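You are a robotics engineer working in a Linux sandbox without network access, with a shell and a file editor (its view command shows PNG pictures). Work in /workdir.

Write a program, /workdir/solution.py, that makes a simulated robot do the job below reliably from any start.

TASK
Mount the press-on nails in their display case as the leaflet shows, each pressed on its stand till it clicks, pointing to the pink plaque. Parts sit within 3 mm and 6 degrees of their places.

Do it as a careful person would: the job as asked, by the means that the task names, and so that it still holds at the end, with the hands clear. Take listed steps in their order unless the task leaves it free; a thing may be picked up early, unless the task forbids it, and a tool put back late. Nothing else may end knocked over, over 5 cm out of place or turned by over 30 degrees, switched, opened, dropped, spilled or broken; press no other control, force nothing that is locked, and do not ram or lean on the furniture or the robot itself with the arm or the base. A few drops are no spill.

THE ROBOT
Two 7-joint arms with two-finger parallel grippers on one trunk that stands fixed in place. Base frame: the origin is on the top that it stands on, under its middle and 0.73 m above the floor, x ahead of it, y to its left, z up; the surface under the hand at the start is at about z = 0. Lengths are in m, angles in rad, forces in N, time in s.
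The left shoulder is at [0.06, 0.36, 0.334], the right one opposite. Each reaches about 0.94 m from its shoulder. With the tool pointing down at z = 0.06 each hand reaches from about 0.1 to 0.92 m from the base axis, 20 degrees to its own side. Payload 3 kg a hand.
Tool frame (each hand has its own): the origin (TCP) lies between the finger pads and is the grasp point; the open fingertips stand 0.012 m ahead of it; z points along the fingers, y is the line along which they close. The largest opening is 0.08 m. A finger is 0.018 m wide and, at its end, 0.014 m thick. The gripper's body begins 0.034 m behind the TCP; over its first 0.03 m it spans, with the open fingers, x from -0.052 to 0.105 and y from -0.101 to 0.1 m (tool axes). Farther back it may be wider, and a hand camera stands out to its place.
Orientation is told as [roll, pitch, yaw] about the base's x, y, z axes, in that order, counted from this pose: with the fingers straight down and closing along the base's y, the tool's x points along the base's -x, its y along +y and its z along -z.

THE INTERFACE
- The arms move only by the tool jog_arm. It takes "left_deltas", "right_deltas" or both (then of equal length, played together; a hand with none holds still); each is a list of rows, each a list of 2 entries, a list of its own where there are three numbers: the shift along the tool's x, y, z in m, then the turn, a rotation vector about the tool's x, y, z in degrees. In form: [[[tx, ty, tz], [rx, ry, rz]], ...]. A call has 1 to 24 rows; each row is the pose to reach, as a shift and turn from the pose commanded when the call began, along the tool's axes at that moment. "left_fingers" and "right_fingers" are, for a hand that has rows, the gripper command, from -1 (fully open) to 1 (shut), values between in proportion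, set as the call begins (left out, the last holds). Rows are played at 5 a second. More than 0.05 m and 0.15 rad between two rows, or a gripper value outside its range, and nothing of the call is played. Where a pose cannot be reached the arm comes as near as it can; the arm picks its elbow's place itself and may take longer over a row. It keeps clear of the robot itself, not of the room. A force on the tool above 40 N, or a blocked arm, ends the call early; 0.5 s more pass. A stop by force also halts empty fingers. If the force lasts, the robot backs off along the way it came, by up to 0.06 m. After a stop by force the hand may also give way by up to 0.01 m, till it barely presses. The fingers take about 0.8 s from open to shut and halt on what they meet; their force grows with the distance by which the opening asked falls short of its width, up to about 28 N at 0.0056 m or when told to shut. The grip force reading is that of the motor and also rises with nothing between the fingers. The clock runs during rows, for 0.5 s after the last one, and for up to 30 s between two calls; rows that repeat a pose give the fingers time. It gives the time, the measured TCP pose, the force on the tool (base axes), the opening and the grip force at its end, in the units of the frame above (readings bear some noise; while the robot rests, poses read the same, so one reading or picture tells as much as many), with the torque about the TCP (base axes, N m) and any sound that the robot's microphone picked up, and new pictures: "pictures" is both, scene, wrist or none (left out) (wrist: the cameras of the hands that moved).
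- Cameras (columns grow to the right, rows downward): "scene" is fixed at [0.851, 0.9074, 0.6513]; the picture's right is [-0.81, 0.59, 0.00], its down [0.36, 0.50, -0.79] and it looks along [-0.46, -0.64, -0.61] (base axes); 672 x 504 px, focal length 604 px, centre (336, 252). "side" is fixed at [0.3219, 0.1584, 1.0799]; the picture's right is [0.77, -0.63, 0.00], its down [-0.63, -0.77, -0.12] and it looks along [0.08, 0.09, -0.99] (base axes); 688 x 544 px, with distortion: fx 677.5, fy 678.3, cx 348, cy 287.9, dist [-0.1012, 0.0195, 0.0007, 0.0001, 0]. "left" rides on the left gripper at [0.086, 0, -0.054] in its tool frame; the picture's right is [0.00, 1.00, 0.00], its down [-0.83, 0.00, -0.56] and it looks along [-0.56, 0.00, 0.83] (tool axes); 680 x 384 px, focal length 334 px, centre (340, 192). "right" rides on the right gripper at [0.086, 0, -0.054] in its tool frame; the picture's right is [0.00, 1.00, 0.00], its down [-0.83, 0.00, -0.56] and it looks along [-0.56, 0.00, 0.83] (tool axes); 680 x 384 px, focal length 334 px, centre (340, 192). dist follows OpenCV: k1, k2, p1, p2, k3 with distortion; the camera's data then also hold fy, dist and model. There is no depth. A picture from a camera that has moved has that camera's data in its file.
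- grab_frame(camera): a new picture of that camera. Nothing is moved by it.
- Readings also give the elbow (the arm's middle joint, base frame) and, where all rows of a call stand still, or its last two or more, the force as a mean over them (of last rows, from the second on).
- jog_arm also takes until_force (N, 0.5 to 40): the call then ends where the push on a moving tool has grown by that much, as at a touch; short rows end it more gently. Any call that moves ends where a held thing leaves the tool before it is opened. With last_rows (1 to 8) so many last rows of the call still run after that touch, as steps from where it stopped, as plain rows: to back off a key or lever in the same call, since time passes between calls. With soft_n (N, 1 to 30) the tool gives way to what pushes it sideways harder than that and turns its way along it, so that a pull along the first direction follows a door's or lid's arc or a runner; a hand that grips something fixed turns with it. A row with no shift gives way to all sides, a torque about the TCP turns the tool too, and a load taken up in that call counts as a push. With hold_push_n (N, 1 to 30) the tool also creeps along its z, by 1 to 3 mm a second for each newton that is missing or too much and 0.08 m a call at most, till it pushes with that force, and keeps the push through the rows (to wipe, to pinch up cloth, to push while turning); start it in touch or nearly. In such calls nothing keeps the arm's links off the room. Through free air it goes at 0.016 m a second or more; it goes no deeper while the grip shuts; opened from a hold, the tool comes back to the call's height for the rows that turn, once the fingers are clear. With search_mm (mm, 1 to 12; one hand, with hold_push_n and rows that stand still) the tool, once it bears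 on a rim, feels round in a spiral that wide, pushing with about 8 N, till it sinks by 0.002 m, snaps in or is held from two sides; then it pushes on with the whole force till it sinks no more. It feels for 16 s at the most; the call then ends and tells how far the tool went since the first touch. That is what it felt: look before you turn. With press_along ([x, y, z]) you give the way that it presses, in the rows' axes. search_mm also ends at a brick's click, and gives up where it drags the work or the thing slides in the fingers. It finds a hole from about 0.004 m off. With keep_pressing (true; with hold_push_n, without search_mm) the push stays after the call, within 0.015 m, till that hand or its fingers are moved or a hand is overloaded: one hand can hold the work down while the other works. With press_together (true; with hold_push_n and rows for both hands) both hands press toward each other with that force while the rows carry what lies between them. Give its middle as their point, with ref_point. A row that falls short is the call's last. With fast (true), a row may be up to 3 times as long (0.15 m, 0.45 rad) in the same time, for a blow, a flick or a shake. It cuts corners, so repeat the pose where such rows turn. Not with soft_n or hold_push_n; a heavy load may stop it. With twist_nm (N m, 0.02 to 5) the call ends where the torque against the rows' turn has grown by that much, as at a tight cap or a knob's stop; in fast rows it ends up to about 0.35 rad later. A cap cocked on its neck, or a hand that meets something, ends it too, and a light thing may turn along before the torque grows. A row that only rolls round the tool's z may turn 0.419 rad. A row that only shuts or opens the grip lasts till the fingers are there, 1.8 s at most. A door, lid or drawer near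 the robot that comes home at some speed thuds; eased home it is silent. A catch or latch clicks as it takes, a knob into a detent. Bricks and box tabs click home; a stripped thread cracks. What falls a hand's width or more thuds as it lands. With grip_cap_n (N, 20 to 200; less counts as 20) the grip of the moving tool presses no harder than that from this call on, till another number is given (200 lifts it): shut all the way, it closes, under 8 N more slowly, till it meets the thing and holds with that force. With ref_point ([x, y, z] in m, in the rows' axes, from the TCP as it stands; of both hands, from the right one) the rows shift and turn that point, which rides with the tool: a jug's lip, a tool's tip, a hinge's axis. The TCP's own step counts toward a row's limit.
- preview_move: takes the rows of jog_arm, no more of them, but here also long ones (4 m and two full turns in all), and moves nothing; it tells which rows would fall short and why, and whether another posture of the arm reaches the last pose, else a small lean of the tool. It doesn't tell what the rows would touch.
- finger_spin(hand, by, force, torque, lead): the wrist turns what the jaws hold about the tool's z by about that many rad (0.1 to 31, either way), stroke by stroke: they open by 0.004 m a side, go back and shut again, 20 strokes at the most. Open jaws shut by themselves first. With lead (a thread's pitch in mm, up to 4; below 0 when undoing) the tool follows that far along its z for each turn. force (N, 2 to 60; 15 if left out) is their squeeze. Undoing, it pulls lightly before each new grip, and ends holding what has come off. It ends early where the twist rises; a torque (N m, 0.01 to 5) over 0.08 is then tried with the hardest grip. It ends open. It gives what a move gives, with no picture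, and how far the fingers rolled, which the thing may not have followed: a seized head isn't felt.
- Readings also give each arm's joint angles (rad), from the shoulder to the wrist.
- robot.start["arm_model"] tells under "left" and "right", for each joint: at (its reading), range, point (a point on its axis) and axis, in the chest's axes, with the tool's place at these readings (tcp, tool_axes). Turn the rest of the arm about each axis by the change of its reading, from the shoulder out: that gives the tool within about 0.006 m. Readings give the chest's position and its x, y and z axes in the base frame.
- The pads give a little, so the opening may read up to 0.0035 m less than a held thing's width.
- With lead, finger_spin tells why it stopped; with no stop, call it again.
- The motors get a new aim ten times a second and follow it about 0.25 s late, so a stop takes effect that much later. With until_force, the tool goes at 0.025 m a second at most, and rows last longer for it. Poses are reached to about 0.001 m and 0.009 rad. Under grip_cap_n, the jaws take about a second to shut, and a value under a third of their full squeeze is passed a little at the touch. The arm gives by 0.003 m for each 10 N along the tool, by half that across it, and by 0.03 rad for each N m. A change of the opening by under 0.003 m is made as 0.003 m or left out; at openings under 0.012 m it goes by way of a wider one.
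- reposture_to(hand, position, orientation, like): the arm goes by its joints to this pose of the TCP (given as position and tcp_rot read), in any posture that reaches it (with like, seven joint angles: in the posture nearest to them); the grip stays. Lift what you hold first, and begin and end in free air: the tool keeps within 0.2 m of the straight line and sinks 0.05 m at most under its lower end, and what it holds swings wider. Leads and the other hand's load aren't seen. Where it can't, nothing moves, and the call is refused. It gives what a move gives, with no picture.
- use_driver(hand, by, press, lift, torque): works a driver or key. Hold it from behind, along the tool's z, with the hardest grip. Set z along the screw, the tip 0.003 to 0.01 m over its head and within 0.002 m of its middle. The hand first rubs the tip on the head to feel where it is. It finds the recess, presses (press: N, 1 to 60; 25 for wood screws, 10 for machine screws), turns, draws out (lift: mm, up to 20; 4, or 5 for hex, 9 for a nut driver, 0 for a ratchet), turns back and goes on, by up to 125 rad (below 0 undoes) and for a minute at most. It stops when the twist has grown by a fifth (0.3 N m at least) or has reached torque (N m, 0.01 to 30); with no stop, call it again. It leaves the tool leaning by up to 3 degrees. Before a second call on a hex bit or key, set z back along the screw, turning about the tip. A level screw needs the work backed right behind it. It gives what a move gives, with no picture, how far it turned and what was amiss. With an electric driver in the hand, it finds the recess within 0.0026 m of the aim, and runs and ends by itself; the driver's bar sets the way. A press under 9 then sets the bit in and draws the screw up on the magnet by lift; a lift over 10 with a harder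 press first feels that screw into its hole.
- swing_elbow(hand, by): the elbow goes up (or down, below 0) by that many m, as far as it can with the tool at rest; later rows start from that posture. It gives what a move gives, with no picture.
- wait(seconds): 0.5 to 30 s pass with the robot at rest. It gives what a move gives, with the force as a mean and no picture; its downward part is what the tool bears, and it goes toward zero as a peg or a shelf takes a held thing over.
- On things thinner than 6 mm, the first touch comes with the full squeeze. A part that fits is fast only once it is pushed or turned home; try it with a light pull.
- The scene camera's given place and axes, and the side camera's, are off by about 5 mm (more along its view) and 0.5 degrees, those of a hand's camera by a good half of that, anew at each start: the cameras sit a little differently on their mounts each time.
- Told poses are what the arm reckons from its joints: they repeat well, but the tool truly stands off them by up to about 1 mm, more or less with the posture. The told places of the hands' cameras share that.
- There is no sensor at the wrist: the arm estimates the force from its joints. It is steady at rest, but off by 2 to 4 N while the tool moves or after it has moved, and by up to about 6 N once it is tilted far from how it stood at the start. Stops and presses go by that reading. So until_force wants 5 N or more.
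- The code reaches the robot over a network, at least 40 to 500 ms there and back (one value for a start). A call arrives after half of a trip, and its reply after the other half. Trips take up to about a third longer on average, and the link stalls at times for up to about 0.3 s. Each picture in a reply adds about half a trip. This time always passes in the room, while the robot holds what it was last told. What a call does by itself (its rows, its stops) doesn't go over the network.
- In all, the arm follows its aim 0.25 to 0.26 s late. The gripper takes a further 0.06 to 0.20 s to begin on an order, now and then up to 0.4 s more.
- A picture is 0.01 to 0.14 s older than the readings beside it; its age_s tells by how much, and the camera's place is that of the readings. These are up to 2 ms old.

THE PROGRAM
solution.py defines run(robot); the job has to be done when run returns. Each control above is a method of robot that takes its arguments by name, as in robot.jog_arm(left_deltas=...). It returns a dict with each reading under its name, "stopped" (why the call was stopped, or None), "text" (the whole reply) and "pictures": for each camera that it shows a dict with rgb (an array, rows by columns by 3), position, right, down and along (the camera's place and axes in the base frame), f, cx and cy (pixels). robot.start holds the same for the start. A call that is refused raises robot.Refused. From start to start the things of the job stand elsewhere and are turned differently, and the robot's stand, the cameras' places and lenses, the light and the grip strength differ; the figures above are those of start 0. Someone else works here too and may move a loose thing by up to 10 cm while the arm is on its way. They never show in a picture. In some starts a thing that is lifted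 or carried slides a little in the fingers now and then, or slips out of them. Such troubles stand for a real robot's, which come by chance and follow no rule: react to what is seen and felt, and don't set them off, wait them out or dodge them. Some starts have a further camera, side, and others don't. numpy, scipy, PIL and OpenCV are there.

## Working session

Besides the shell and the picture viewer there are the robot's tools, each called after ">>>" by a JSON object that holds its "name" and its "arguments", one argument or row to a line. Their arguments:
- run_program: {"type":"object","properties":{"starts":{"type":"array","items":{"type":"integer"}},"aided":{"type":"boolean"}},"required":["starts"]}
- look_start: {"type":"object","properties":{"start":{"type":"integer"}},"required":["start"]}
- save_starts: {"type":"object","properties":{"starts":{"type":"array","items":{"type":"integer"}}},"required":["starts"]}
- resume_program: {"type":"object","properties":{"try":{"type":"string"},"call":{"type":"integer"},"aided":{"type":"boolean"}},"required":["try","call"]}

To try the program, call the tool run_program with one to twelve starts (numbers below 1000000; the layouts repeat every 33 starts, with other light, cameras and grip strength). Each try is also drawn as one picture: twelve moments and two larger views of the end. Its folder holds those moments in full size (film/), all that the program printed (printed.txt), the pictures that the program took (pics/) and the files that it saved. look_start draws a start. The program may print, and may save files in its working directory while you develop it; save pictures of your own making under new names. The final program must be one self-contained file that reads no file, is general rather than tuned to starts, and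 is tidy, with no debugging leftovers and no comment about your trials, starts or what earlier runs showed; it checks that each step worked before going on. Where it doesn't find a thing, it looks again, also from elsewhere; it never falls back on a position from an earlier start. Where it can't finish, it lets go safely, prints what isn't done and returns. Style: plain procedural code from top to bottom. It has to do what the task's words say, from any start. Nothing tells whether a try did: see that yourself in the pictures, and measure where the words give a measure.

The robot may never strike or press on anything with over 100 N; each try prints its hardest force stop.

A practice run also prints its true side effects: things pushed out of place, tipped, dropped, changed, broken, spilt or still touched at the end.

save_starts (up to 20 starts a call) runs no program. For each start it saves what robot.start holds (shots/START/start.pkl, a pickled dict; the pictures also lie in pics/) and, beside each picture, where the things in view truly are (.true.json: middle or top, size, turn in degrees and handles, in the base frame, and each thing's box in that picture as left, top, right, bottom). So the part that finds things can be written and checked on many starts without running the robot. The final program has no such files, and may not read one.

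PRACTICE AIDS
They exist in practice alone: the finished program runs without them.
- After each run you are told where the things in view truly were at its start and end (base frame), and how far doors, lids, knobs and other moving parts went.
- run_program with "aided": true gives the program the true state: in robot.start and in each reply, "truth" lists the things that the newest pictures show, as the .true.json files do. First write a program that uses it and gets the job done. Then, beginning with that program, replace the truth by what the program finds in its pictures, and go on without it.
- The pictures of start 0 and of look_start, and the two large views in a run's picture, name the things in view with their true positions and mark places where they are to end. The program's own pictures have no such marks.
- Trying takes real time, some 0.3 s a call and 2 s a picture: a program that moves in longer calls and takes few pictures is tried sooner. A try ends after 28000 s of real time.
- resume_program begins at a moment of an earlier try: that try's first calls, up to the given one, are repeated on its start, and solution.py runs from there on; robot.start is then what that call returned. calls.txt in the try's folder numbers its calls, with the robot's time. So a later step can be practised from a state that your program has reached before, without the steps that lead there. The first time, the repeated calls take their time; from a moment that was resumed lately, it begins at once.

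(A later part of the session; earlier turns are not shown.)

>>> {"name": "run_program", "arguments": {
  "starts": [472,473,474,475,476,477,478,479,480,481,482,483],
  "aided": true
}}

```text
start 472: the program ran to its end; ended at 1247 s after 643 calls; force stops 0; side effects: none; picture: runs/049_start472/film.png
truly, at the start (base frame, m): nail display base middle [0.335, 0.227, 0.011], turned -142.0 degrees; nail stand middle [0.38, 0.43, 0.023], turned -101.0 degrees; nail stand middle [0.422, 0.347, 0.023], turned 30.0 degrees; nail stand middle [0.538, 0.453, 0.023], turned 38.0 degrees; nail stand middle [0.589, 0.326, 0.023], turned -153.0 degrees; nail stand middle [0.484, 0.084, 0.023], turned -94.0 degrees; clear cover middle [0.63, 0.277, 0.034], turned -132.0 degrees; red nail tip middle [0.301, -0.035, 0.03], turned -120.0 degrees; blue nail tip middle [0.192, -0.043, 0.03], turned -120.0 degrees; white nail tip middle [0.236, 0.024, 0.03], turned 60.0 degrees; purple nail tip middle [0.282, -0.075, 0.03], turned 60.0 degrees; green nail tip middle [0.212, -0.009, 0.031], turned -120.0 degrees; leaflet middle [0.591, -0.036, 0.133], turned -144.0 degrees; nail drying block middle [0.257, -0.035, 0.016], turned -120.0 degrees
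truly, at the end (base frame, m): nail display base middle [0.335, 0.227, 0.011], turned -142.0 degrees; nail stand middle [0.335, 0.228, 0.037], turned -81.0 degrees; nail stand middle [0.395, 0.274, 0.037], turned 159.0 degrees; nail stand middle [0.275, 0.181, 0.037], turned -91.0 degrees; nail stand middle [0.304, 0.205, 0.037], turned 5.0 degrees; nail stand middle [0.365, 0.251, 0.037], turned 154.0 degrees; clear cover middle [0.63, 0.277, 0.034], turned -132.0 degrees; red nail tip middle [0.394, 0.276, 0.058], turned -141.0 degrees; blue nail tip middle [0.364, 0.252, 0.058], turned -142.0 degrees; white nail tip middle [0.333, 0.229, 0.059], turned -139.0 degrees; purple nail tip middle [0.282, -0.075, 0.03], turned 60.0 degrees; green nail tip middle [0.212, -0.009, 0.031], turned -120.0 degrees; nail drying block middle [0.257, -0.035, 0.016], turned -120.0 degrees; nail polish bottle middle [0.265, -0.47, 0.037], turned -149.0 degrees; leaflet middle [0.591, -0.036, 0.133], turned -144.0 degrees; nail polish bottle middle [0.209, -0.576, 0.037], turned -128.0 degrees
Not done: white nail, purple nail, green nail, cover
calls 643 pics 189 real 1266 cpu 126

start 473: the program ran to its end; ended at 676 s after 379 calls; force stops 0; side effects: none; picture: runs/049_start473/film.png
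truly, at the start (base frame, m): nail display base middle [0.232, -0.148, 0.011], turned -77.0 degrees; nail stand middle [0.293, -0.415, 0.023], turned -27.0 degrees; nail stand middle [0.331, 0.018, 0.023], turned 30.0 degrees; nail stand middle [0.439, -0.096, 0.023], turned 106.0 degrees; nail stand middle [0.379, -0.309, 0.023], turned 164.0 degrees; nail stand middle [0.388, -0.24, 0.023], turned 121.0 degrees; clear cover middle [0.552, -0.237, 0.034], turned -43.0 degrees; red nail tip middle [0.46, -0.396, 0.03], turned -61.0 degrees; blue nail tip middle [0.412, -0.494, 0.03], turned -61.0 degrees; white nail tip middle [0.376, -0.423, 0.03], turned 119.0 degrees; purple nail tip middle [0.485, -0.432, 0.03], turned 119.0 degrees; green nail tip middle [0.393, -0.459, 0.031], turned -61.0 degrees; leaflet middle [0.652, -0.049, 0.133], turned -40.0 degrees; nail drying block middle [0.438, -0.434, 0.016], turned -61.0 degrees
truly, at the end (base frame, m): nail display base middle [0.26, -0.119, 0.011], turned -65.0 degrees; nail stand middle [0.293, -0.189, 0.037], turned -138.0 degrees; nail stand middle [0.228, -0.051, 0.037], turned -95.0 degrees; nail stand middle [0.245, -0.085, 0.037], turned 103.0 degrees; nail stand middle [0.277, -0.154, 0.037], turned 158.0 degrees; nail stand middle [0.26, -0.119, 0.037], turned 14.0 degrees; clear cover middle [0.261, -0.12, 0.048], turned 115.0 degrees; red nail tip middle [0.226, -0.052, 0.058], turned -65.0 degrees; blue nail tip middle [0.243, -0.086, 0.058], turned -64.0 degrees; white nail tip middle [0.259, -0.12, 0.058], turned -68.0 degrees; purple nail tip middle [0.275, -0.155, 0.058], turned -65.0 degrees; green nail tip middle [0.291, -0.19, 0.058], turned -65.0 degrees; leaflet middle [0.652,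 -0.049, 0.133], turned -40.0 degrees; nail drying block middle [0.438, -0.434, 0.016], turned -61.0 degrees
calls 379 pics 84 real 843 cpu 80

start 474: the program ran to its end; ended at 849 s after 419 calls; force stops 0; side effects: none; picture: runs/049_start474/film.png
truly, at the start (base frame, m): nail display base middle [0.398, 0.62, 0.011], turned 175.0 degrees; nail stand middle [0.219, 0.361, 0.023], turned 152.0 degrees; nail stand middle [0.226, 0.427, 0.023], turned 16.0 degrees; nail stand middle [0.508, 0.242, 0.023], turned 175.0 degrees; nail stand middle [0.344, 0.448, 0.023], turned -110.0 degrees; nail stand middle [0.454, 0.081, 0.023], turned 54.0 degrees; clear cover middle [0.348, 0.243, 0.034], turned -107.0 degrees; red nail tip middle [0.304, 0.031, 0.03], turned -136.0 degrees; blue nail tip middle [0.197, 0.052, 0.03], turned -136.0 degrees; white nail tip middle [0.257, 0.105, 0.03], turned 44.0 degrees; purple nail tip middle [0.275, -0.002, 0.03], turned 44.0 degrees; green nail tip middle [0.225, 0.08, 0.031], turned -136.0 degrees; leaflet middle [0.576, -0.017, 0.133], turned -127.0 degrees; nail drying block middle [0.262, 0.043, 0.016], turned -136.0 degrees
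truly, at the end (base frame, m): nail display base middle [0.397, 0.619, 0.011], turned 175.0 degrees; nail stand middle [0.322, 0.626, 0.037], turned -103.0 degrees; nail stand middle [0.36, 0.622, 0.037], turned 101.0 degrees; nail stand middle [0.473, 0.613, 0.037], turned 154.0 degrees; nail stand middle [0.398, 0.619, 0.037], turned 3.0 degrees; nail stand middle [0.435, 0.615, 0.037], turned -56.0 degrees; clear cover middle [0.398, 0.619, 0.048], turned -5.0 degrees; red nail tip middle [0.474, 0.614, 0.058], turned 175.0 degrees; blue nail tip middle [0.436, 0.617, 0.058], turned 175.0 degrees; white nail tip middle [0.398, 0.62, 0.058], turned 176.0 degrees; purple nail tip middle [0.36, 0.624, 0.058], turned 175.0 degrees; green nail tip middle [0.322, 0.628, 0.058], turned 175.0 degrees; nail polish bottle middle [0.265, -0.4, 0.037], turned -149.0 degrees; nail polish bottle middle [0.209, -0.506, 0.037], turned -128.0 degrees
calls 419 pics 91 real 949 cpu 60

start 475: the program ran to its end; ended at 786 s after 495 calls; force stops 0; side effects: none; picture: runs/049_start475/film.png
truly, at the start (base frame, m): nail display base middle [0.346, 0.247, 0.011], turned -136.0 degrees; nail stand middle [0.494, 0.365, 0.023], turned -130.0 degrees; nail stand middle [0.238, 0.283, 0.023], turned 176.0 degrees; nail stand middle [0.545, 0.406, 0.023], turned 39.0 degrees; nail stand middle [0.301, 0.329, 0.023], turned 111.0 degrees; nail stand middle [0.352, 0.362, 0.023], turned -56.0 degrees; clear cover middle [0.502, 0.195, 0.034], turned 64.0 degrees; red nail tip middle [0.144, 0.127, 0.03], turned -156.0 degrees; blue nail tip middle [0.052, 0.185, 0.03], turned -156.0 degrees; white nail tip middle [0.126, 0.214, 0.03], turned 24.0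 degrees; purple nail tip middle [0.106, 0.107, 0.03], turned 24.0 degrees; green nail tip middle [0.088, 0.201, 0.031], turned -156.0 degrees; leaflet middle [0.607, 0.016, 0.133], turned -137.0 degrees
truly, at the end (base frame, m): nail display base middle [0.346, 0.247, 0.011], turned -136.0 degrees; nail stand middle [0.319, 0.222, 0.037], turned -161.0 degrees; nail stand middle [0.346, 0.248, 0.037], turned 115.0 degrees; nail stand middle [0.291, 0.195, 0.037], turned -82.0 degrees; nail stand middle [0.374, 0.274, 0.037], turned 140.0 degrees; nail stand middle [0.401, 0.3, 0.037], turned 21.0 degrees; clear cover middle [0.502, 0.195, 0.034], turned 64.0 degrees; red nail tip middle [0.4, 0.301, 0.058], turned -136.0 degrees; blue nail tip middle [0.373, 0.275, 0.058], turned -136.0 degrees; white nail tip middle [0.345, 0.249, 0.058], turned -135.0 degrees; purple nail tip middle [0.134, 0.079, 0.03], turned 24.0 degrees; green nail tip middle [0.116, 0.173, 0.031], turned -156.0 degrees; nail polish bottle middle [0.265, -0.4, 0.037], turned -149.0 degrees; nail drying block middle [0.137, 0.126, 0.016], turned -156.0 degrees; nail polish bottle middle [0.209, -0.506, 0.037], turned -128.0 degrees
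Not done: white nail, purple nail, green nail, cover
calls 495 pics 160 real 958 cpu 106

start 476: the program ran to its end; ended at 852 s after 465 calls; force stops 0; side effects: none; picture: runs/049_start476/film.png
truly, at the start (base frame, m): nail display base middle [0.343, 0.179, 0.011], turned 48.0 degrees; nail stand middle [0.513, 0.278, 0.023], turned -30.0 degrees; nail stand middle [0.381, 0.356, 0.023], turned 75.0 degrees; nail stand middle [0.443, 0.436, 0.023], turned 158.0 degrees; nail stand middle [0.312, 0.324, 0.023], turned -103.0 degrees; nail stand middle [0.501, 0.418, 0.023], turned -94.0 degrees; clear cover middle [0.53, 0.148, 0.034], turned 55.0 degrees; red nail tip middle [0.213, 0.029, 0.03], turned -139.0 degrees; blue nail tip middle [0.107, 0.057, 0.03], turned -139.0 degrees; white nail tip middle [0.17, 0.106, 0.03], turned 41.0 degrees; purple nail tip middle [0.182, -0.002, 0.03], turned 41.0 degrees; green nail tip middle [0.137, 0.083, 0.031], turned -139.0 degrees; leaflet middle [0.665, 0.055, 0.133], turned -135.0 degrees
truly, at the end (base frame, m): nail display base middle [0.343, 0.179, 0.011], turned 48.0 degrees; nail stand middle [0.317, 0.151, 0.037], turned 18.0 degrees; nail stand middle [0.292, 0.122, 0.037], turned -132.0 degrees; nail stand middle [0.37, 0.207, 0.037], turned 143.0 degrees; nail stand middle [0.395, 0.235, 0.037], turned 38.0 degrees; nail stand middle [0.343, 0.179, 0.037], turned -91.0 degrees; clear cover middle [0.343, 0.179, 0.048], turned -132.0 degrees; red nail tip middle [0.294, 0.121, 0.058], turned 48.0 degrees; blue nail tip middle [0.319, 0.149, 0.058], turned 49.0 degrees; white nail tip middle [0.345, 0.178, 0.058], turned 48.0 degrees; purple nail tip middle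 [0.371, 0.205, 0.058], turned 48.0 degrees; green nail tip middle [0.396, 0.233, 0.058], turned 48.0 degrees; nail drying block middle [0.201, 0.014, 0.016], turned -139.0 degrees; leaflet middle [0.665, 0.055, 0.133], turned -135.0 degrees
calls 465 pics 110 real 979 cpu 83

start 477: the program ran to its end; ended at 845 s after 451 calls; force stops 0; side effects: none; picture: runs/049_start477/film.png
truly, at the start (base frame, m): nail display base middle [0.365, -0.272, 0.011], turned 24.0 degrees; nail stand middle [0.202, -0.326, 0.023], turned -154.0 degrees; nail stand middle [0.205, -0.083, 0.023], turned -158.0 degrees; nail stand middle [0.512, -0.201, 0.023], turned -75.0 degrees; nail stand middle [0.153, -0.167, 0.023], turned -20.0 degrees; nail stand middle [0.124, -0.237, 0.023], turned -74.0 degrees; clear cover middle [0.304, -0.118, 0.034], turned 56.0 degrees; red nail tip middle [0.575, -0.303, 0.03], turned -35.0 degrees; blue nail tip middle [0.574, -0.413, 0.03], turned -35.0 degrees; white nail tip middle [0.511, -0.364, 0.03], turned 145.0 degrees; purple nail tip middle [0.613, -0.326, 0.03], turned 145.0 degrees; green nail tip middle [0.542, -0.39, 0.031], turned -35.0 degrees; leaflet middle [0.579, 0.036, 0.133], turned -36.0 degrees; nail drying block middle [0.571, -0.347, 0.016], turned -35.0 degrees
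truly, at the end (base frame, m): nail display base middle [0.384, -0.314, 0.011], turned 50.0 degrees; nail stand middle [0.408, -0.285, 0.037], turned -150.0 degrees; nail stand middle [0.384, -0.313, 0.037], turned -117.0 degrees; nail stand middle [0.334, -0.372, 0.037], turned -97.0 degrees; nail stand middle [0.359, -0.343, 0.037], turned 148.0 degrees; nail stand middle [0.433, -0.256, 0.037], turned -114.0 degrees; clear cover middle [0.384, -0.314, 0.048], turned 50.0 degrees; red nail tip middle [0.335, -0.373, 0.058], turned 49.0 degrees; blue nail tip middle [0.361, -0.344, 0.058], turned 50.0 degrees; white nail tip middle [0.385, -0.315, 0.058], turned 48.0 degrees; purple nail tip middle [0.41, -0.286, 0.058], turned 51.0 degrees; green nail tip middle [0.434, -0.257, 0.058], turned 48.0 degrees; nail drying block middle [0.571, -0.347, 0.016], turned -35.0 degrees; leaflet middle [0.579, 0.036, 0.133], turned -36.0 degrees
calls 451 pics 100 real 977 cpu 100

start 478: the program ran to its end; ended at 653 s after 370 calls; force stops 0; side effects: none; picture: runs/049_start478/film.png
truly, at the start (base frame, m): nail display base middle [0.363, -0.196, 0.011], turned -127.0 degrees; nail stand middle [0.22, -0.172, 0.023], turned -147.0 degrees; nail stand middle [0.311, -0.107, 0.023], turned -79.0 degrees; nail stand middle [0.123, -0.06, 0.023], turned 92.0 degrees; nail stand middle [0.169, -0.324, 0.023], turned 39.0 degrees; nail stand middle [0.092, -0.114, 0.023], turned -102.0 degrees; clear cover middle [0.588, -0.258, 0.034], turned -41.0 degrees; red nail tip middle [0.475, -0.438, 0.03], turned -59.0 degrees; blue nail tip middle [0.429, -0.537, 0.03], turned -59.0 degrees; white nail tip middle [0.391, -0.467, 0.03],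 turned 121.0 degrees; purple nail tip middle [0.5, -0.474, 0.03], turned 121.0 degrees; green nail tip middle [0.409, -0.503, 0.031], turned -59.0 degrees; leaflet middle [0.618, 0.033, 0.133], turned -54.0 degrees; nail drying block middle [0.453, -0.476, 0.016], turned -59.0 degrees
truly, at the end (base frame, m): nail display base middle [0.363, -0.196, 0.011], turned -127.0 degrees; nail stand middle [0.387, -0.166, 0.037], turned 146.0 degrees; nail stand middle [0.409, -0.135, 0.037], turned 151.0 degrees; nail stand middle [0.363, -0.196, 0.037], turned -65.0 degrees; nail stand middle [0.317, -0.257, 0.037], turned 170.0 degrees; nail stand middle [0.34, -0.227, 0.037], turned 24.0 degrees; clear cover middle [0.363, -0.196, 0.048], turned 53.0 degrees; red nail tip middle [0.408, -0.134, 0.058], turned -128.0 degrees; blue nail tip middle [0.385, -0.165, 0.058], turned -127.0 degrees; white nail tip middle [0.361, -0.195, 0.058], turned -126.0 degrees; purple nail tip middle [0.339, -0.226, 0.058], turned -128.0 degrees; green nail tip middle [0.315, -0.255, 0.058], turned -126.0 degrees; nail drying block middle [0.453, -0.476, 0.016], turned -59.0 degrees; leaflet middle [0.618, 0.033, 0.133], turned -54.0 degrees; skin lotion bottle middle [0.208, 0.576, 0.07], turned -59.0 degrees
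calls 370 pics 80 real 766 cpu 61

start 479: the program ran to its end; ended at 935 s after 529 calls; force stops 0; side effects: none; picture: runs/049_start479/film.png
truly, at the start (base frame, m): nail display base middle [0.431, 0.36, 0.011], turned 139.0 degrees; nail stand middle [0.256, 0.307, 0.023], turned 56.0 degrees; nail stand middle [0.503, 0.548, 0.023], turned -152.0 degrees; nail stand middle [0.25, 0.244, 0.023], turned 61.0 degrees; nail stand middle [0.464, 0.064, 0.023], turned 128.0 degrees; nail stand middle [0.366, 0.146, 0.023], turned -38.0 degrees; clear cover middle [0.623, 0.246, 0.034], turned -153.0 degrees; red nail tip middle [0.154, 0.096, 0.03], turned -154.0 degrees; blue nail tip middle [0.058, 0.149, 0.03], turned -154.0 degrees; white nail tip middle [0.132, 0.181, 0.03], turned 26.0 degrees; purple nail tip middle [0.116, 0.073, 0.03], turned 26.0 degrees; green nail tip middle [0.094, 0.166, 0.031], turned -154.0 degrees; leaflet middle [0.61, -0.038, 0.133], turned -140.0 degrees
truly, at the end (base frame, m): nail display base middle [0.431, 0.319, 0.011], turned 138.0 degrees; nail stand middle [0.374, 0.369, 0.037], turned 51.0 degrees; nail stand middle [0.432, 0.319, 0.037], turned -28.0 degrees; nail stand middle [0.46, 0.293, 0.037], turned -80.0 degrees; nail stand middle [0.489, 0.268, 0.037], turned 11.0 degrees; nail stand middle [0.403, 0.344, 0.037], turned -39.0 degrees; clear cover middle [0.431, 0.319, 0.048], turned 138.0 degrees; red nail tip middle [0.49, 0.269, 0.058], turned 139.0 degrees; blue nail tip middle [0.461, 0.294, 0.058], turned 139.0 degrees; white nail tip middle [0.433, 0.32, 0.058], turned 138.0 degrees; purple nail tip middle [0.405, 0.345, 0.058], turned 139.0 degrees; green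 nail tip middle [0.376, 0.37, 0.058], turned 138.0 degrees; nail polish bottle middle [0.265, -0.47, 0.037], turned -149.0 degrees; nail drying block middle [0.158, 0.12, 0.016], turned -130.0 degrees; leaflet middle [0.61, -0.038, 0.133], turned -140.0 degrees; nail polish bottle middle [0.209, -0.576, 0.037], turned -128.0 degrees
calls 529 pics 122 real 1088 cpu 109

start 480: the program ran to its end; ended at 873 s after 510 calls; force stops 0; side effects: none; picture: runs/049_start480/film.png
truly, at the start (base frame, m): nail display base middle [0.253, -0.256, 0.011], turned 134.0 degrees; nail stand middle [0.414, -0.22, 0.023], turned -145.0 degrees; nail stand middle [0.331, -0.213, 0.023], turned -21.0 degrees; nail stand middle [0.218, -0.401, 0.023], turned 120.0 degrees; nail stand middle [0.027, -0.183, 0.023], turned 121.0 degrees; nail stand middle [0.2, -0.05, 0.023], turned -9.0 degrees; clear cover middle [0.538, -0.205, 0.034], turned -36.0 degrees; red nail tip middle [0.485, -0.333, 0.03], turned -55.0 degrees; blue nail tip middle [0.447, -0.436, 0.03], turned -55.0 degrees; white nail tip middle [0.404, -0.368, 0.03], turned 125.0 degrees; purple nail tip middle [0.513, -0.367, 0.03], turned 125.0 degrees; green nail tip middle [0.424, -0.403, 0.031], turned -55.0 degrees; leaflet middle [0.585, -0.008, 0.133], turned -47.0 degrees; nail drying block middle [0.466, -0.373, 0.016], turned -55.0 degrees
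truly, at the end (base frame, m): nail display base middle [0.275, -0.229, 0.011], turned 113.0 degrees; nail stand middle [0.29, -0.265, 0.037], turned -61.0 degrees; nail stand middle [0.305, -0.3, 0.037], turned -27.0 degrees; nail stand middle [0.244, -0.16, 0.037], turned -148.0 degrees; nail stand middle [0.259, -0.194, 0.037], turned -18.0 degrees; nail stand middle [0.275, -0.23, 0.037], turned 179.0 degrees; clear cover middle [0.274, -0.229, 0.048], turned -66.0 degrees; red nail tip middle [0.306, -0.299, 0.058], turned 114.0 degrees; blue nail tip middle [0.292, -0.264, 0.058], turned 114.0 degrees; white nail tip middle [0.277, -0.229, 0.058], turned 114.0 degrees; purple nail tip middle [0.261, -0.194, 0.058], turned 114.0 degrees; green nail tip middle [0.246, -0.16, 0.058], turned 113.0 degrees; nail drying block middle [0.466, -0.373, 0.016], turned -55.0 degrees; leaflet middle [0.585, -0.008, 0.133], turned -47.0 degrees
calls 510 pics 105 real 1020 cpu 86

start 481: the program ran to its end; ended at 1055 s after 500 calls; force stops 0; side effects: none; picture: runs/049_start481/film.png
truly, at the start (base frame, m): nail display base middle [0.249, -0.185, 0.011], turned 5.0 degrees; nail stand middle [0.134, -0.004, 0.023], turned 14.0 degrees; nail stand middle [0.329, 0.053, 0.023], turned 53.0 degrees; nail stand middle [0.073, -0.162, 0.023], turned -8.0 degrees; nail stand middle [0.197, 0.077, 0.023], turned 146.0 degrees; nail stand middle [0.149, 0.118, 0.023], turned -98.0 degrees; clear cover middle [0.415, -0.113, 0.034], turned -43.0 degrees; red nail tip middle [0.387, -0.364, 0.03], turned -60.0 degrees; blue nail tip middle [0.339, -0.462, 0.03], turned -60.0 degrees; white nail tip middle [0.303, -0.391, 0.03], turned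 120.0 degrees; purple nail tip middle [0.412, -0.4, 0.03], turned 120.0 degrees; green nail tip middle [0.32, -0.427, 0.031], turned -60.0 degrees; leaflet middle [0.559, 0.1, 0.133], turned -39.0 degrees; nail drying block middle [0.365, -0.402, 0.016], turned -60.0 degrees
truly, at the end (base frame, m): nail display base middle [0.249, -0.185, 0.011], turned 5.0 degrees; nail stand middle [0.249, -0.185, 0.037], turned 179.0 degrees; nail stand middle [0.173, -0.191, 0.037], turned -8.0 degrees; nail stand middle [0.211, -0.189, 0.037], turned 57.0 degrees; nail stand middle [0.287, -0.182, 0.037], turned -119.0 degrees; nail stand middle [0.325, -0.178, 0.037], turned -123.0 degrees; clear cover middle [0.248, -0.185, 0.048], turned 5.0 degrees; red nail tip middle [0.173, -0.193, 0.058], turned 4.0 degrees; blue nail tip middle [0.211, -0.19, 0.058], turned 7.0 degrees; white nail tip middle [0.249, -0.187, 0.058], turned 5.0 degrees; purple nail tip middle [0.287, -0.184, 0.058], turned 6.0 degrees; green nail tip middle [0.325, -0.18, 0.058], turned 5.0 degrees; nail drying block middle [0.365, -0.402, 0.016], turned -60.0 degrees; leaflet middle [0.559, 0.1, 0.133], turned -39.0 degrees
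calls 500 pics 109 real 1124 cpu 85

start 482: the program ran to its end; ended at 1425 s after 762 calls; force stops 0; side effects: none; picture: runs/049_start482/film.png
truly, at the start (base frame, m): nail display base middle [0.249, 0.347, 0.011], turned 36.0 degrees; nail stand middle [0.34, 0.467, 0.023], turned -6.0 degrees; nail stand middle [0.239, 0.49, 0.023], turned -158.0 degrees; nail stand middle [0.382, 0.44, 0.023], turned -6.0 degrees; nail stand middle [0.48, 0.453, 0.023], turned -95.0 degrees; nail stand middle [0.393, 0.189, 0.023], turned 150.0 degrees; clear cover middle [0.503, 0.214, 0.034], turned -52.0 degrees; red nail tip middle [0.245, 0.024, 0.03], turned -166.0 degrees; blue nail tip middle [0.163, 0.097, 0.03], turned -166.0 degrees; white nail tip middle [0.242, 0.112, 0.03], turned 14.0 degrees; purple nail tip middle [0.203, 0.01, 0.03], turned 14.0 degrees; green nail tip middle [0.202, 0.106, 0.031], turned -166.0 degrees; leaflet middle [0.623, -0.01, 0.133], turned -133.0 degrees
truly, at the end (base frame, m): nail display base middle [0.271, 0.321, 0.011], turned 56.0 degrees; nail stand middle [0.249, 0.29, 0.037], turned -87.0 degrees; nail stand middle [0.293, 0.352, 0.037], turned -137.0 degrees; nail stand middle [0.271, 0.321, 0.037], turned 124.0 degrees; nail stand middle [0.314, 0.384, 0.037], turned -84.0 degrees; nail stand middle [0.229, 0.258, 0.037], turned 82.0 degrees; clear cover middle [0.504, 0.214, 0.034], turned -52.0 degrees; red nail tip middle [0.23, 0.257, 0.058], turned 58.0 degrees; blue nail tip middle [0.251, 0.289, 0.058], turned 57.0 degrees; white nail tip middle [0.272, 0.32, 0.058], turned 55.0 degrees; purple nail tip middle [0.294, 0.351, 0.058], turned 56.0 degrees; green nail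 tip middle [0.315, 0.383, 0.058], turned 57.0 degrees; nail drying block middle [0.214, 0.056, 0.016], turned -166.0 degrees; nail polish bottle middle [0.23, -0.435, 0.037], turned -149.0 degrees; nail polish bottle middle [0.173, -0.541, 0.037], turned -128.0 degrees; leaflet middle [0.623, -0.01, 0.133], turned -133.0 degrees
Not done: cover
calls 762 pics 238 real 1534 cpu 182

start 483: the program ran to its end; ended at 1060 s after 538 calls; force stops 0; side effects: none; picture: runs/049_start483/film.png
truly, at the start (base frame, m): nail display base middle [0.153, -0.173, 0.011], turned -105.0 degrees; nail stand middle [0.459, -0.267, 0.023], turned 110.0 degrees; nail stand middle [0.322, -0.168, 0.023], turned -41.0 degrees; nail stand middle [0.286, -0.217, 0.023], turned 36.0 degrees; nail stand middle [0.205, 0.022, 0.023], turned 154.0 degrees; nail stand middle [0.116, 0.076, 0.023], turned -114.0 degrees; clear cover middle [0.432, -0.111, 0.034], turned -5.0 degrees; red nail tip middle [0.46, -0.416, 0.03], turned -73.0 degrees; blue nail tip middle [0.392, -0.502, 0.03], turned -73.0 degrees; white nail tip middle [0.372, -0.424, 0.03], turned 107.0 degrees; purple nail tip middle [0.477, -0.458, 0.03], turned 107.0 degrees; green nail tip middle [0.381, -0.463, 0.031], turned -73.0 degrees; leaflet middle [0.649, 0.029, 0.133], turned -47.0 degrees; nail drying block middle [0.43, -0.449, 0.016], turned -73.0 degrees
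truly, at the end (base frame, m): nail display base middle [0.181, -0.147, 0.011], turned -81.0 degrees; nail stand middle [0.181, -0.147, 0.037], turned 75.0 degrees; nail stand middle [0.187, -0.184, 0.037], turned 177.0 degrees; nail stand middle [0.176, -0.11, 0.037], turned 134.0 degrees; nail stand middle [0.169, -0.072, 0.037], turned -21.0 degrees; nail stand middle [0.193, -0.223, 0.037], turned -95.0 degrees; clear cover middle [0.18, -0.147, 0.048], turned -81.0 degrees; red nail tip middle [0.167, -0.073, 0.058], turned -81.0 degrees; blue nail tip middle [0.174, -0.11, 0.058], turned -83.0 degrees; white nail tip middle [0.179, -0.148, 0.058], turned -82.0 degrees; purple nail tip middle [0.185, -0.185, 0.058], turned -83.0 degrees; green nail tip middle [0.191, -0.223, 0.058], turned -81.0 degrees; nail drying block middle [0.432, -0.407, 0.016], turned -97.0 degrees
calls 538 pics 118 real 1171 cpu 96
```

```bash
cd /workdir; cat dev/tr.sh dev/ev.sh dev/ln.sh; W=70 M=2500 dev/tr.sh 049 472 475 482
```

```text
#!/bin/bash
# tr.sh run start... : troubles, repeated ones folded
r=$1; shift
for s in "$@"; do echo "== $s"; grep -n "TROUBLE" runs/${r}_start$s/log.txt | sed -E 's/# TROUBLE //; s/stopped in row [0-9]+ \((left|right) hand\): the force on the tool/F/; s/stand in hole/hole/' | cut -c1-${W:-80} | awk -F: '{k=$0; sub(/^[0-9]+:/,"",k); if(k==p){n++}else{if(NR>1)printf "%s%s | ",q,(n>1?" x"n:""); q=$0;p=k;n=1}} END{if(NR)print q,(n>1?" x"n:"")}' | cut -c1-${M:-900}; done
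#!/bin/bash
# ev.sh run from to : events between two log lines
grep -n -E "^# (plan|make|found|hand over|meeting|TROUBLE|carry cost inf|after grip${X:+|$X})" runs/$1/log.txt | awk -F: -v a=$2 -v b=$3 '$1>=a && $1<=b' | sed -E 's/:# / /; s/after grip \[[^]]*\]/grip/; s/true tilt/T/; s/agreement //; s/ mm / /; s/ deg//' | cut -c1-${W:-110} | head -${4:-30}
#!/bin/bash
# ln.sh run from to : compact log lines
sed -n "$2,$3p" runs/$1/log.txt | grep -v -E "^# (fits|guesses)${V:+|$V}" | sed -E "s/'(left|right)_//g; s/jog_arm/jog/; s/reposture_to/rep/; s/; the commanded pose.*//; s/, /,/g; s/'like': \[[^]]*\]//; s/'position': \[[^]]*\],//; s/ w ([0-9.]+) \[[^]]*\]/ w \1/; s/'?deltas': //; s/,\[[^]]*\]\]\)/)/; s/ -> [0-9.]+//; s/agreement //; s/true tilt/T/; s/ mm / /; s/ deg//; s/stopped in row [0-9]+ \([a-z ]*\): the force on the tool/F/; s/changed by as much as was asked//; s/'until_force'/uf/; s/ \[\]$//" | cut -c1-${W:-150}
== 472
184:hole 3 the stand 3 slipped out of the fingers | 516:white nail the white isn't where it was | 571:white nail the white slipped out of the fingers | 624:white nail the white nail sits askew in the fingers x2 | 824:white nail the white isn't in its place | 882:white nail the white is out of reach x2 | 929:white nail can't find the white | 975:white nail the white isn't where it was | 1035:white nail the white isn't in its place | 1076:white nail can't find the white | 1134:white nail the white is out of reach 
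== 475
373:red nail the red isn't in its place | 505:white nail the white isn't where it was | 641:white nail the white isn't in its place | 691:white nail can't find the white  x4
== 482
112:hole 1 the right hand fell short: F changed by as much as was aske | 148:hole 1 the base isn't where it was x3 | 755:purple nail the purple isn't in its place | 915:cover the cover isn't where it was  x23
```

```bash
cd /workdir && cat src/g_job.py
```

```text
# ---------------------------------------------------------------- handling things

def close_on(plan):
    """Shut the fingers on a thing and give the opening asked; on a nail no further than needed, lest they ride up on it."""
    name, hand = plan["name"], plan["hand"]
    least = END_GRIP if by_ends(name, plan["hold"]) else width_across(name) - 0.007 if name in NAILS else 0
    stepwise = name in NAILS and plan["manner"] is rough_holds
    for asked in [*np.arange(width_of(hand) - 0.011, least + 0.003, -0.0035)] * stepwise + [least]:
        set_fingers(hand, asked)
        if width_of(hand) > asked + 0.0012:
            break
    return asked


def grip(plan):
    """Close the fingers on a thing as planned; tells whether it lay where the plan has it."""
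    name, hand, hold, things = plan["name"], plan["hand"], plan["hold"], state["things"]
    log("plan", name, hand, "cost %.1f" % plan["cost"], "lean %.2f" % math.asin((plan["pose"] @ hold)[2, 0]))
    things[name] = plan["pose"]
    state["fumbles"][name] += 1
    learn_camera(hand)
    travel(hand, plan["joints"])
    set_fingers(hand, plan["opening"])
    views = [look(hand)]
    tool = confirm(name, views) @ hold
    if difference(tool, plan["pose"] @ hold) > 0.015:
        return False
    move(hand, at(z=0.06) @ tool, at(z=0.035 if name in (*STANDS, "cover") else 0.02) @ tool, until_force=12)
    pose = confirm(name, views + [look(hand)])
    if difference(pose @ hold, tool) > 0.008:
        return False
    tool = pose @ hold
    if name in NAILS and is_upright(pose) and not is_perched(pose) and not by_ends(name, hold):
        move(hand, at(z=0.008) @ tool, step=0.005, until_force=12)
        if not touch_down(hand, 0.018):
            raise Trouble(f"there is nothing under the {name}")
    else:
        move(hand, at(z=0.015) @ tool, tool, step=0.005, until_force=12)
        if name in NAILS:
            home_in(hand, tool, 0.0008, 0.00025 if is_perched(pose) else 0.001)
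    log("before grip", between(tool_of(hand), tool))
    plan["asked"] = close_on(plan)
    expected = 0.03 if by_ends(name, hold) else width_across(name)
    log("after grip", between(tool_of(hand), tool), width_of(hand), "asked", plan["asked"], plan["manner"].__name__)
    if width_of(hand) < plan["asked"] + 0.0012 or plan["manner"] is holds and not -0.0045 < width_of(hand) - expected < 0.002:
        set_fingers(hand, plan["opening"])
        forget(name)
        raise Trouble(f"the fingers didn't get the {name}")
    state["fumbles"][name] = 0
    return True


def pick(plan, tries=0):
    """Take a thing up, for so many tries at its place in the base; tells whether it is in the hand."""
    name, hand, things = plan["name"], plan["hand"], state["things"]
    if not grip(plan):
        return False
    hold = inverse(things[name]) @ tool_of(hand)
    hold = hold @ at(y=inverse(hold)[1, 3])
    state["held"] = {"hand": hand, "name": name, "opening": plan["opening"], "hold": hold, "as taken": hold,
                     "rest": things[name], "tries": tries, "asked": plan["asked"], "width": width_of(hand)}
    aim = state["aim"][hand]
    move(hand, at(z=0.012) @ aim, step=0.004)
    jog(hand, HOVER @ aim)
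    return True


def carry(goals):
    """Bring the held thing above the handiest of some goals, and give that goal."""
    held = state["held"]
    planes = obstacles(held["name"], goals[0], state["things"])
    cost, joints, goal = cheapest(held["hand"], goals, held["hold"], planes, held["opening"] - 0.002)
    log("carry cost %.1f" % cost)
    if joints is None:
        held["tries"] = 0
        raise Trouble(f"the place for the {held['name']} is out of reach")
    travel(held["hand"], joints)
    return goal


def let_go(hand):
    state["held"] = None
    set_fingers(hand, min(width_of(hand) + 0.008, 0.08))
    move(hand, at(z=0.02) @ state["aim"][hand], step=0.005)
    jog(hand, at(z=0.07) @ state["aim"][hand])


def table_goals(name, posture, turns=12):
    """Poses in which a thing can be left on the table in some posture."""
    return [goal for spot in free_spots(name, 0.14 if name == "cover" else 0.07)
            for goal in turned(spot @ grounded(name, posture), turns)]


def set_down(goals=None):
    """Leave the held thing on the table, as it was taken if no goals are given, and look at it anew."""
    held = state["held"]
    hand, name = held["hand"], held["name"]
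    goal = carry(goals or table_goals(name, held["rest"]))
    move(hand, at(z=0.05) @ goal @ held["hold"], until_force=12)
    if not touch_down(hand, 0.028):
        touch_down(hand, 0.03)
    state["things"][name] = goal
    state["held"] = None
    forget(name)
    let_go(hand)


def hand_over():
    """Pass the held nail to the other hand, which takes it from its top side."""
    held = state["held"]
    hand, other, name = held["hand"], OTHER[held["hand"]], held["name"]
    giving, waiting, ends = plan_meeting(hand, name, held["hold"])
    set_fingers(other, END_OPENING)
    travel(hand, giving)
    follow_route(other, waiting)
    check_hold(look(hand))
    tool = state["things"][name] @ ends
    try:
        move(other, tool @ at(z=-0.03), tool, step=0.01, until_force=12)
        set_fingers(other, END_GRIP)
        log("hand over", between(tool_of(other), tool), width_of(other))
        if not END_GRIP + 0.0007 < width_of(other) < 0.03:
            raise Trouble(f"the {other} hand didn't get the {name} nail")
        state["held"] = dict(held, hand=other, hold=ends, opening=END_OPENING, rest=np.eye(4), asked=END_GRIP, width=width_of(other))
    finally:
        empty = OTHER[state["held"]["hand"]] if state["held"] else other
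        set_fingers(empty, width_of(empty) + 0.012)
        jog(empty, state["aim"][empty] @ at(z=-0.09))


def drag(plan):
    """Move a lying thing along with the fingertips, set on it or behind it."""
    name, hand = plan["name"], plan["hand"]
    log("plan", plan["manner"].__name__, name, hand, "cost %.1f" % plan["cost"], "lean %.2f" % math.asin((plan["pose"] @ plan["hold"])[2, 0]))
    learn_camera(hand)
    travel(hand, plan["joints"])
    set_fingers(hand, 0.05)
    tool = at(*(confirm(name, [look(hand)]) - plan["pose"])[:2, 3]) @ plan["pose"] @ plan["hold"]
    shift = plan["goal"] @ inverse(plan["pose"])
    forget(name)
    set_fingers(hand, plan["opening"])
    move(hand, at(z=0.05) @ tool, at(z=0.008) @ tool, until_force=12)
    if plan["manner"] is shoves:
        move(hand, tool, step=0.002, until_force=6)
        jog(hand, shift @ tool, step=0.004, until_force=6)
    elif touch_down(hand, 0.014, 5) and tool_of(hand)[2, 3] < tool[2, 3] + 0.003:
        jog(hand, shift @ state["aim"][hand], step=0.004, hold_push_n=6, press_along=(-tool[2, :3]).tolist())
    state["last seen"][name] = at(*(tool_of(hand) - tool)[:2, 3]) @ plan["pose"]
    jog(hand, at(z=0.02) @ state["aim"][hand], step=0.005)


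def fetch(name):
    """Get a thing out of a tight spot into the open; one that has fallen is dragged, pushed or gripped anyhow, by turns."""
    things, state["fumbles"][name] = state["things"], 0
    manners = [rough_holds, shoves] if has_fallen(name) else [holds]
    if name in STANDS and is_upright(things[name]):
        del manners[1:]
    elif name in NAILS and things[name][2, 3] < 0.008:
        manners.insert(0, rubs)
    state["fetches"][name] += 1
    for manner in np.roll(manners, 1 - state["fetches"][name]):
        goals = ways_out(name) if manner is rubs else table_goals(name, things[name])
        plan = plan_transfer(name, goals, things, manner=manner)
        if plan["cost"] > 12 and make_way(name, goals, plan["cost"], manner):
            return
        if plan["cost"] < np.inf:
            if manner in (rubs, shoves):
                drag(plan)
            elif pick(plan):
                set_down()
            return
    doubt(name)
    raise Trouble(f"the {name} is out of reach")


def take(plan, goals, tries):
    """Pick a thing up as planned or, if that is awkward, do what makes it easier; tells whether it is in the hand."""
    if plan["cost"] > (5 if tries else 9) and make_way(plan["name"], goals, plan["cost"]):
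        return False
    if plan["cost"] == np.inf:
        fetch(plan["name"])
        return False
    return pick(plan, tries)


def set_upright(name):
    """Turn a fallen nail over between the hands, or raise a fallen stand so far that it tips onto its foot when let go."""
    goals = table_goals(name, at(pitch=0.42) if name in STANDS else state["things"][name])
    if not take(plan_transfer(name, goals, state["things"]), goals, 0):
        return
    if name in NAILS:
        hand_over()
    set_down(goals if name in STANDS else None)


def slide(plan):
    """Slide the base or the rack over the table."""
    name, hand = plan["name"], plan["hand"]
    if not grip(plan):
        return
    change, before, start = plan["goal"] @ inverse(state["things"][name]), tool_of(hand), state["aim"][hand]
    end = pose_from((*(change @ start)[:2, 3], start[2, 3]), turn(2, yaw_of(change)) @ start[:3, :3])
    jog(hand, end, step=0.007, until_force=15)
    state["things"].update(moved_to(name, tool_of(hand) @ inverse(before) @ state["things"][name]))
    let_go(hand)


def make_way(name, goals, cost, manner=holds):
    """Move the cover, the rack or the thing itself, if that makes its way to the goals easier; tells whether it did."""
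    things, best, limit, changes = state["things"], None, min(cost, 30), []
    if name in NAILS and is_on_rib(things[name]) and free_ribs():
        changes.append(("rack", small_shifts("rack")))
    if name != "cover" and plan_transfer(name, goals, without(things, "cover"), limit - 1, manner)["cost"] < limit:
        changes.append(("cover", table_goals("cover", things["cover"])))
    if manner is holds:
        changes.append((name, table_goals(name, things[name], 1 if len(alike(name, things[name])) > 2 else 6)))
    for mover, poses in changes:
        handling, weight = 3 if mover in NAILS else 1, 1 if mover == name else 1 / 3
        for pose in poses:
            after = plan_transfer(name, goals, moved_to(mover, pose), limit - handling, manner)["cost"] + handling
            if after < limit:
                plan = plan_transfer(mover, alike(mover, pose), things, (limit - after) / weight)
                if plan["cost"] < np.inf:
                    best, limit = plan, after + weight * plan["cost"]
    log("make way", name, "%.1f -> %.1f" % (cost, limit), best and best["name"])
    if best and best["name"] == "rack":
        slide(best)
    elif best and pick(best):
        set_down(alike(best["name"], best["goal"]))
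    return best is not None


def arrange_base():
    """Slide the empty base a little if that makes its holes much easier to reach."""
    def toil(base, limit):
        things = {**without(state["things"], "cover", *STANDS), "base": base}
        things.update({name: base @ seat(index) for index, name in enumerate(STANDS)})
        total = 0
        for name in ("red", "green", "blue", "purple", "white"):
            goal = base @ place_of(name)
            planes = obstacles(name, goal, things)
            place_only = min(extra + reach(hand, goal @ hold, planes, opening - 0.002)[0]
                             for extra, hold, opening in holds(name, goal, planes) for hand in SIDE)
            total += min(plan_transfer(name, [goal], things, 7)["cost"], 7 + min(place_only, 20))
            total += min(plan_transfer(name, [goal], {**things, name: goal}, 10, touches)["cost"], 10)
            if total > limit:
                break
        return total

    things = state["things"]
    best, limit = None, toil(things["base"], np.inf) - 5
    log("base awkwardness %.1f" % (limit + 5))
    for pose in small_shifts("base") if limit > 12 else []:
        after = toil(pose, limit)
        if after < limit:
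            plan = plan_transfer("base", [pose], things, 3 * (limit - after))
            if plan["cost"] < np.inf:
                best, limit = plan, after + plan["cost"] / 3
    log("base then %.1f" % limit, best is not None)
    if best:
        slide(best)
    state["base arranged"] = not best or difference(things["base"], best["goal"]) < 0.01


# ---------------------------------------------------------------- the job

def line_up(name, place):
    """Bring the held part just above its place; gives the place and the tool's pose for it."""
    held, things = state["held"], state["things"]
    hand = held["hand"]
    goal = carry(alike(name, things["base"] @ place))
    place, planned = inverse(things["base"]) @ goal, goal @ held["hold"]
    views = [look(hand)]
    check_hold(views[0])
    tool = confirm("base", views) @ place @ held["hold"]
    if difference(tool, planned) > 0.02:
        raise Trouble("the base or the hold isn't as planned")
    move(hand, at(z=0.07) @ tool, at(z=0.058 if name == "cover" else 0.025) @ tool, until_force=12)
    views.append(look(hand))
    check_hold(views[1])
    tool = confirm("base", views) @ place @ held["hold"]
    if name == "cover":
        move(hand, at(z=0.055) @ tool, at(z=0.016) @ tool, step=0.005, until_force=8)
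    move(hand, at(z=0.017) @ tool, at(z=0.0105) @ tool, step=0.004, until_force=8)
    home_in(hand, at(z=0.0105) @ tool, 0.0004, 0.0004)
    return place, tool


def sink_in(hand, tool):
    """Lower the held part till it rests in its place; where it lands on an edge, try a little aside."""
    above = state["aim"][hand]
    shifts = sorted(itertools.product(range(-4, 5), (-1, 0, 1)), key=lambda shift: math.hypot(0.6 * shift[0], shift[1]))
    for shift in shifts[:19 if is_held("cover") else 11 if state["held"]["name"] in {*STANDS, *state["clicked"]} else 1]:
        if any(shift):
            aside = at(*turn(2, yaw_of(tool)) @ (*shift, 0) * 0.001) @ above
            move(hand, above, at(z=0.003) @ aside, aside, step=0.003)
        touch_down(hand, 0.0145, 5)
        log("lowered", shift, between(tool_of(hand), tool))
        if tool_of(hand)[2, 3] < tool[2, 3] + 0.0032:
            return
    state["held"]["tries"] -= 1
    raise Trouble(f"the {state['held']['name']} doesn't go in")


def install(name, place):
    """Put the held part in its place."""
    hand = state["held"]["hand"]
    place, tool = line_up(name, place)
    sink_in(hand, tool)
    state["placed"][name] = place
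    let_go(hand)
    review(hand, name)


def review(hand, name):
    """Look at the base and at the part that was just set in it."""
    note("base", state["things"]["base"])
    views = [look(hand)]
    confirm("base", views)
    check_placed(name, views)


def press_on(name):
    """Press a nail onto its stand with the shut fingertips, harder and harder, till it clicks."""
    things = state["things"]
    plan = plan_transfer(name, [things[name]], things, manner=touches)
    if plan["cost"] > 12 and make_way(name, [things[name]], plan["cost"], touches):
        return
    if plan["cost"] == np.inf:
        raise Trouble(f"the {name} nail is out of reach")
    hand = plan["hand"]
    log("press plan", name, hand, "cost %.1f" % plan["cost"], "lean %.2f" % math.asin(plan["hold"][2, 0]), "yaw %.0f" % math.degrees(yaw_of(plan["hold"])))
    learn_camera(hand)
    travel(hand, plan["joints"])
    set_fingers(hand, plan["opening"])
    tool = confirm("base", [look(hand)]) @ place_of(name) @ plan["hold"]
    move(hand, at(z=0.05) @ tool, at(z=0.01) @ tool, until_force=8)
    home_in(hand, at(z=0.01) @ tool, 0.0006, 0.0008)
    touch_down(hand, 0.014, 5)
    touching = aim = state["aim"][hand]
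    while name not in state["clicked"] and state["reading"][hand + "_wrist_force"][2] < 31 and aim[2, 3] > touching[2, 3] - 0.025:
        aim = at(*0.8 * (touching - tool_of(hand))[:2, 3], -0.0022) @ aim
        stopped = jog(hand, aim)["stopped"]
        log("press", between(tool_of(hand), tool), state["reading"][hand + "_wrist_force"], name in state["clicked"])
        if stopped or (tool_of(hand) @ inverse(plan["hold"]))[2, 3] < ON_STAND - 0.004:
            break
    jog(hand, touching, at(z=0.01) @ touching, step=0.004)
    jog(hand, HOVER @ touching)
    set_fingers(hand, 0.03)
    review(hand, name)
    if name not in state["clicked"]:
        del state["placed"][name]
        raise Trouble(f"the {name} nail didn't click")
    state["inspected"] &= name != NAILS[-1]


def straighten(name):
    """Turn a nail that sits crooked on its stand, without lifting it."""
    plan = plan_transfer(name, [state["things"]["base"] @ place_of(name)], state["things"])
    state["turns"][name] += 1
    log("straighten", name, "%.1f" % plan["cost"])
    if plan["cost"] < np.inf:
        slide(plan)
    state["placed"][name], state["inspected"] = place_of(name), False


def steps_left():
    """The leaflet's steps that aren't done: what each is called, the parts that would do, and their place."""
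    loose = [name for name in STANDS if name not in state["placed"]]
    return ([(f"stand in hole {index + 1}", loose, seat(index)) for index in range(5) if stand_in(index) is None]
            + [(name + " nail" * (name in NAILS), [name], place_of(name))
               for name in (*NAILS, "cover") if name not in state["placed"] or name not in {*state["clicked"], "cover"}])


def work_on(names, place):
    """Do the next thing that brings one of these parts to a place in the base."""
    things, held = state["things"], state["held"]
    goals = alike(names[0], things["base"] @ place)
    if held:
        if held["name"] in names and held["tries"] > 0:
            install(held["name"], place)
        else:
            set_down()
        return
    if names[0] in state["placed"]:
        press_on(names[0])
        return
    off = between(goals[0], things[names[0]])
    if names[0] in NAILS and np.linalg.norm(off[:3]) < 0.004 and np.linalg.norm(off[3:]) < 0.6 and state["turns"][names[0]] < 4:
        straighten(names[0])
        return
    fallen = [name for name in names if not is_upright(things[name]) or has_fallen(name) and state["fumbles"][name] > 2]
    names = [name for name in names if name not in fallen]
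    if fallen and (not names or state["setbacks"] < 5 or things[fallen[0]][2, 3] > 0.023):
        (fetch if state["fumbles"][fallen[0]] > 2 else set_upright)(fallen[0])
        return
    plan = {"cost": np.inf, "name": names[0]}
    for name in sorted(names, key=lambda name: apart(things[name], goals[0])):
        plan = min(plan, plan_transfer(name, goals, things, plan["cost"] - 0.5), key=lambda option: option["cost"])
    take(plan, goals, 3)


def back_off():
    """Bring the hands up into free air."""
    for hand in SIDE:
        rise(hand, 0.16 if is_held("cover") else 0.12)


def begin(robot):
    """The hands start over the work, so the wall is on the side away from them."""
    side = 1 if robot.start["left_position"][1] + robot.start["right_position"][1] > 0 else -1
    state.update({"robot": robot, "reading": dict(robot.start), "near": "left" if side > 0 else "right",
                  "along": np.array([1, side, 0]) / math.sqrt(2), "inward": np.array([1, -side, 0]) / math.sqrt(2),
                  "things": {}, "last seen": {}, "home": {}, "placed": {}, "held": None, "clicked": set(),
                  "ribs": {}, "base arranged": False, "inspected": True, "rng": np.random.default_rng(0),
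                  "mistaken": [], "failed": [], "setbacks": 0,
                  **{kind: collections.Counter() for kind in ("fumbles", "fetches", "turns", "askew")},
                  "mount": {hand: CAMERA for hand in SIDE}, "calibrated": set(),
                  "table tint": {hand: np.float32([0.22, 0.03, 4.8]) for hand in SIDE}})
    state["aim"] = {hand: tool_of(hand) for hand in SIDE}


def finish():
    """Leave the hands empty and clear of everything."""
    try:
        back_off()
        if state["held"]:
            set_down()
    except Trouble as trouble:
        print(trouble)
    if state["held"]:
        hand = state["held"]["hand"]
        state["held"] = None
        while tool_of(hand)[2, 3] > 0.02 and not jog(hand, at(z=-0.03) @ state["aim"][hand], step=0.002, until_force=6)["stopped"]:
            pass
        set_fingers(hand, min(width_of(hand) + 0.008, 0.08))
    for hand in SIDE:
        rise(hand, 0.2)


def run(robot):
    begin(robot)
    for hand in SIDE:
        rise(hand, 0.34)
    effort = {}
    while steps_left():
        step, names, place = steps_left()[0]
        if step not in effort:
            state["setbacks"] = 0
        effort[step] = effort.get(step, 0) + 1
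        if effort[step] > 70:
            break
        try:
            back_off()
            find_missing()
            if not state["base arranged"]:
                arrange_base()
            elif state["placed"] and not state["inspected"] and not state["held"]:
                inspect_base()
            else:
                work_on(names, place)
        except (Trouble, robot.Refused) as trouble:
            print(f"{step}: {trouble}")
            log("TROUBLE", step, trouble)
            state["setbacks"] += 1
            if state["held"]:
                state["held"]["tries"] -= 1
            effort[step] += 16 if str(trouble).startswith("can't find") else 1
    finish()
    if steps_left():
        print("Not done: " + ", ".join(step for step, _, _ in steps_left()))
```

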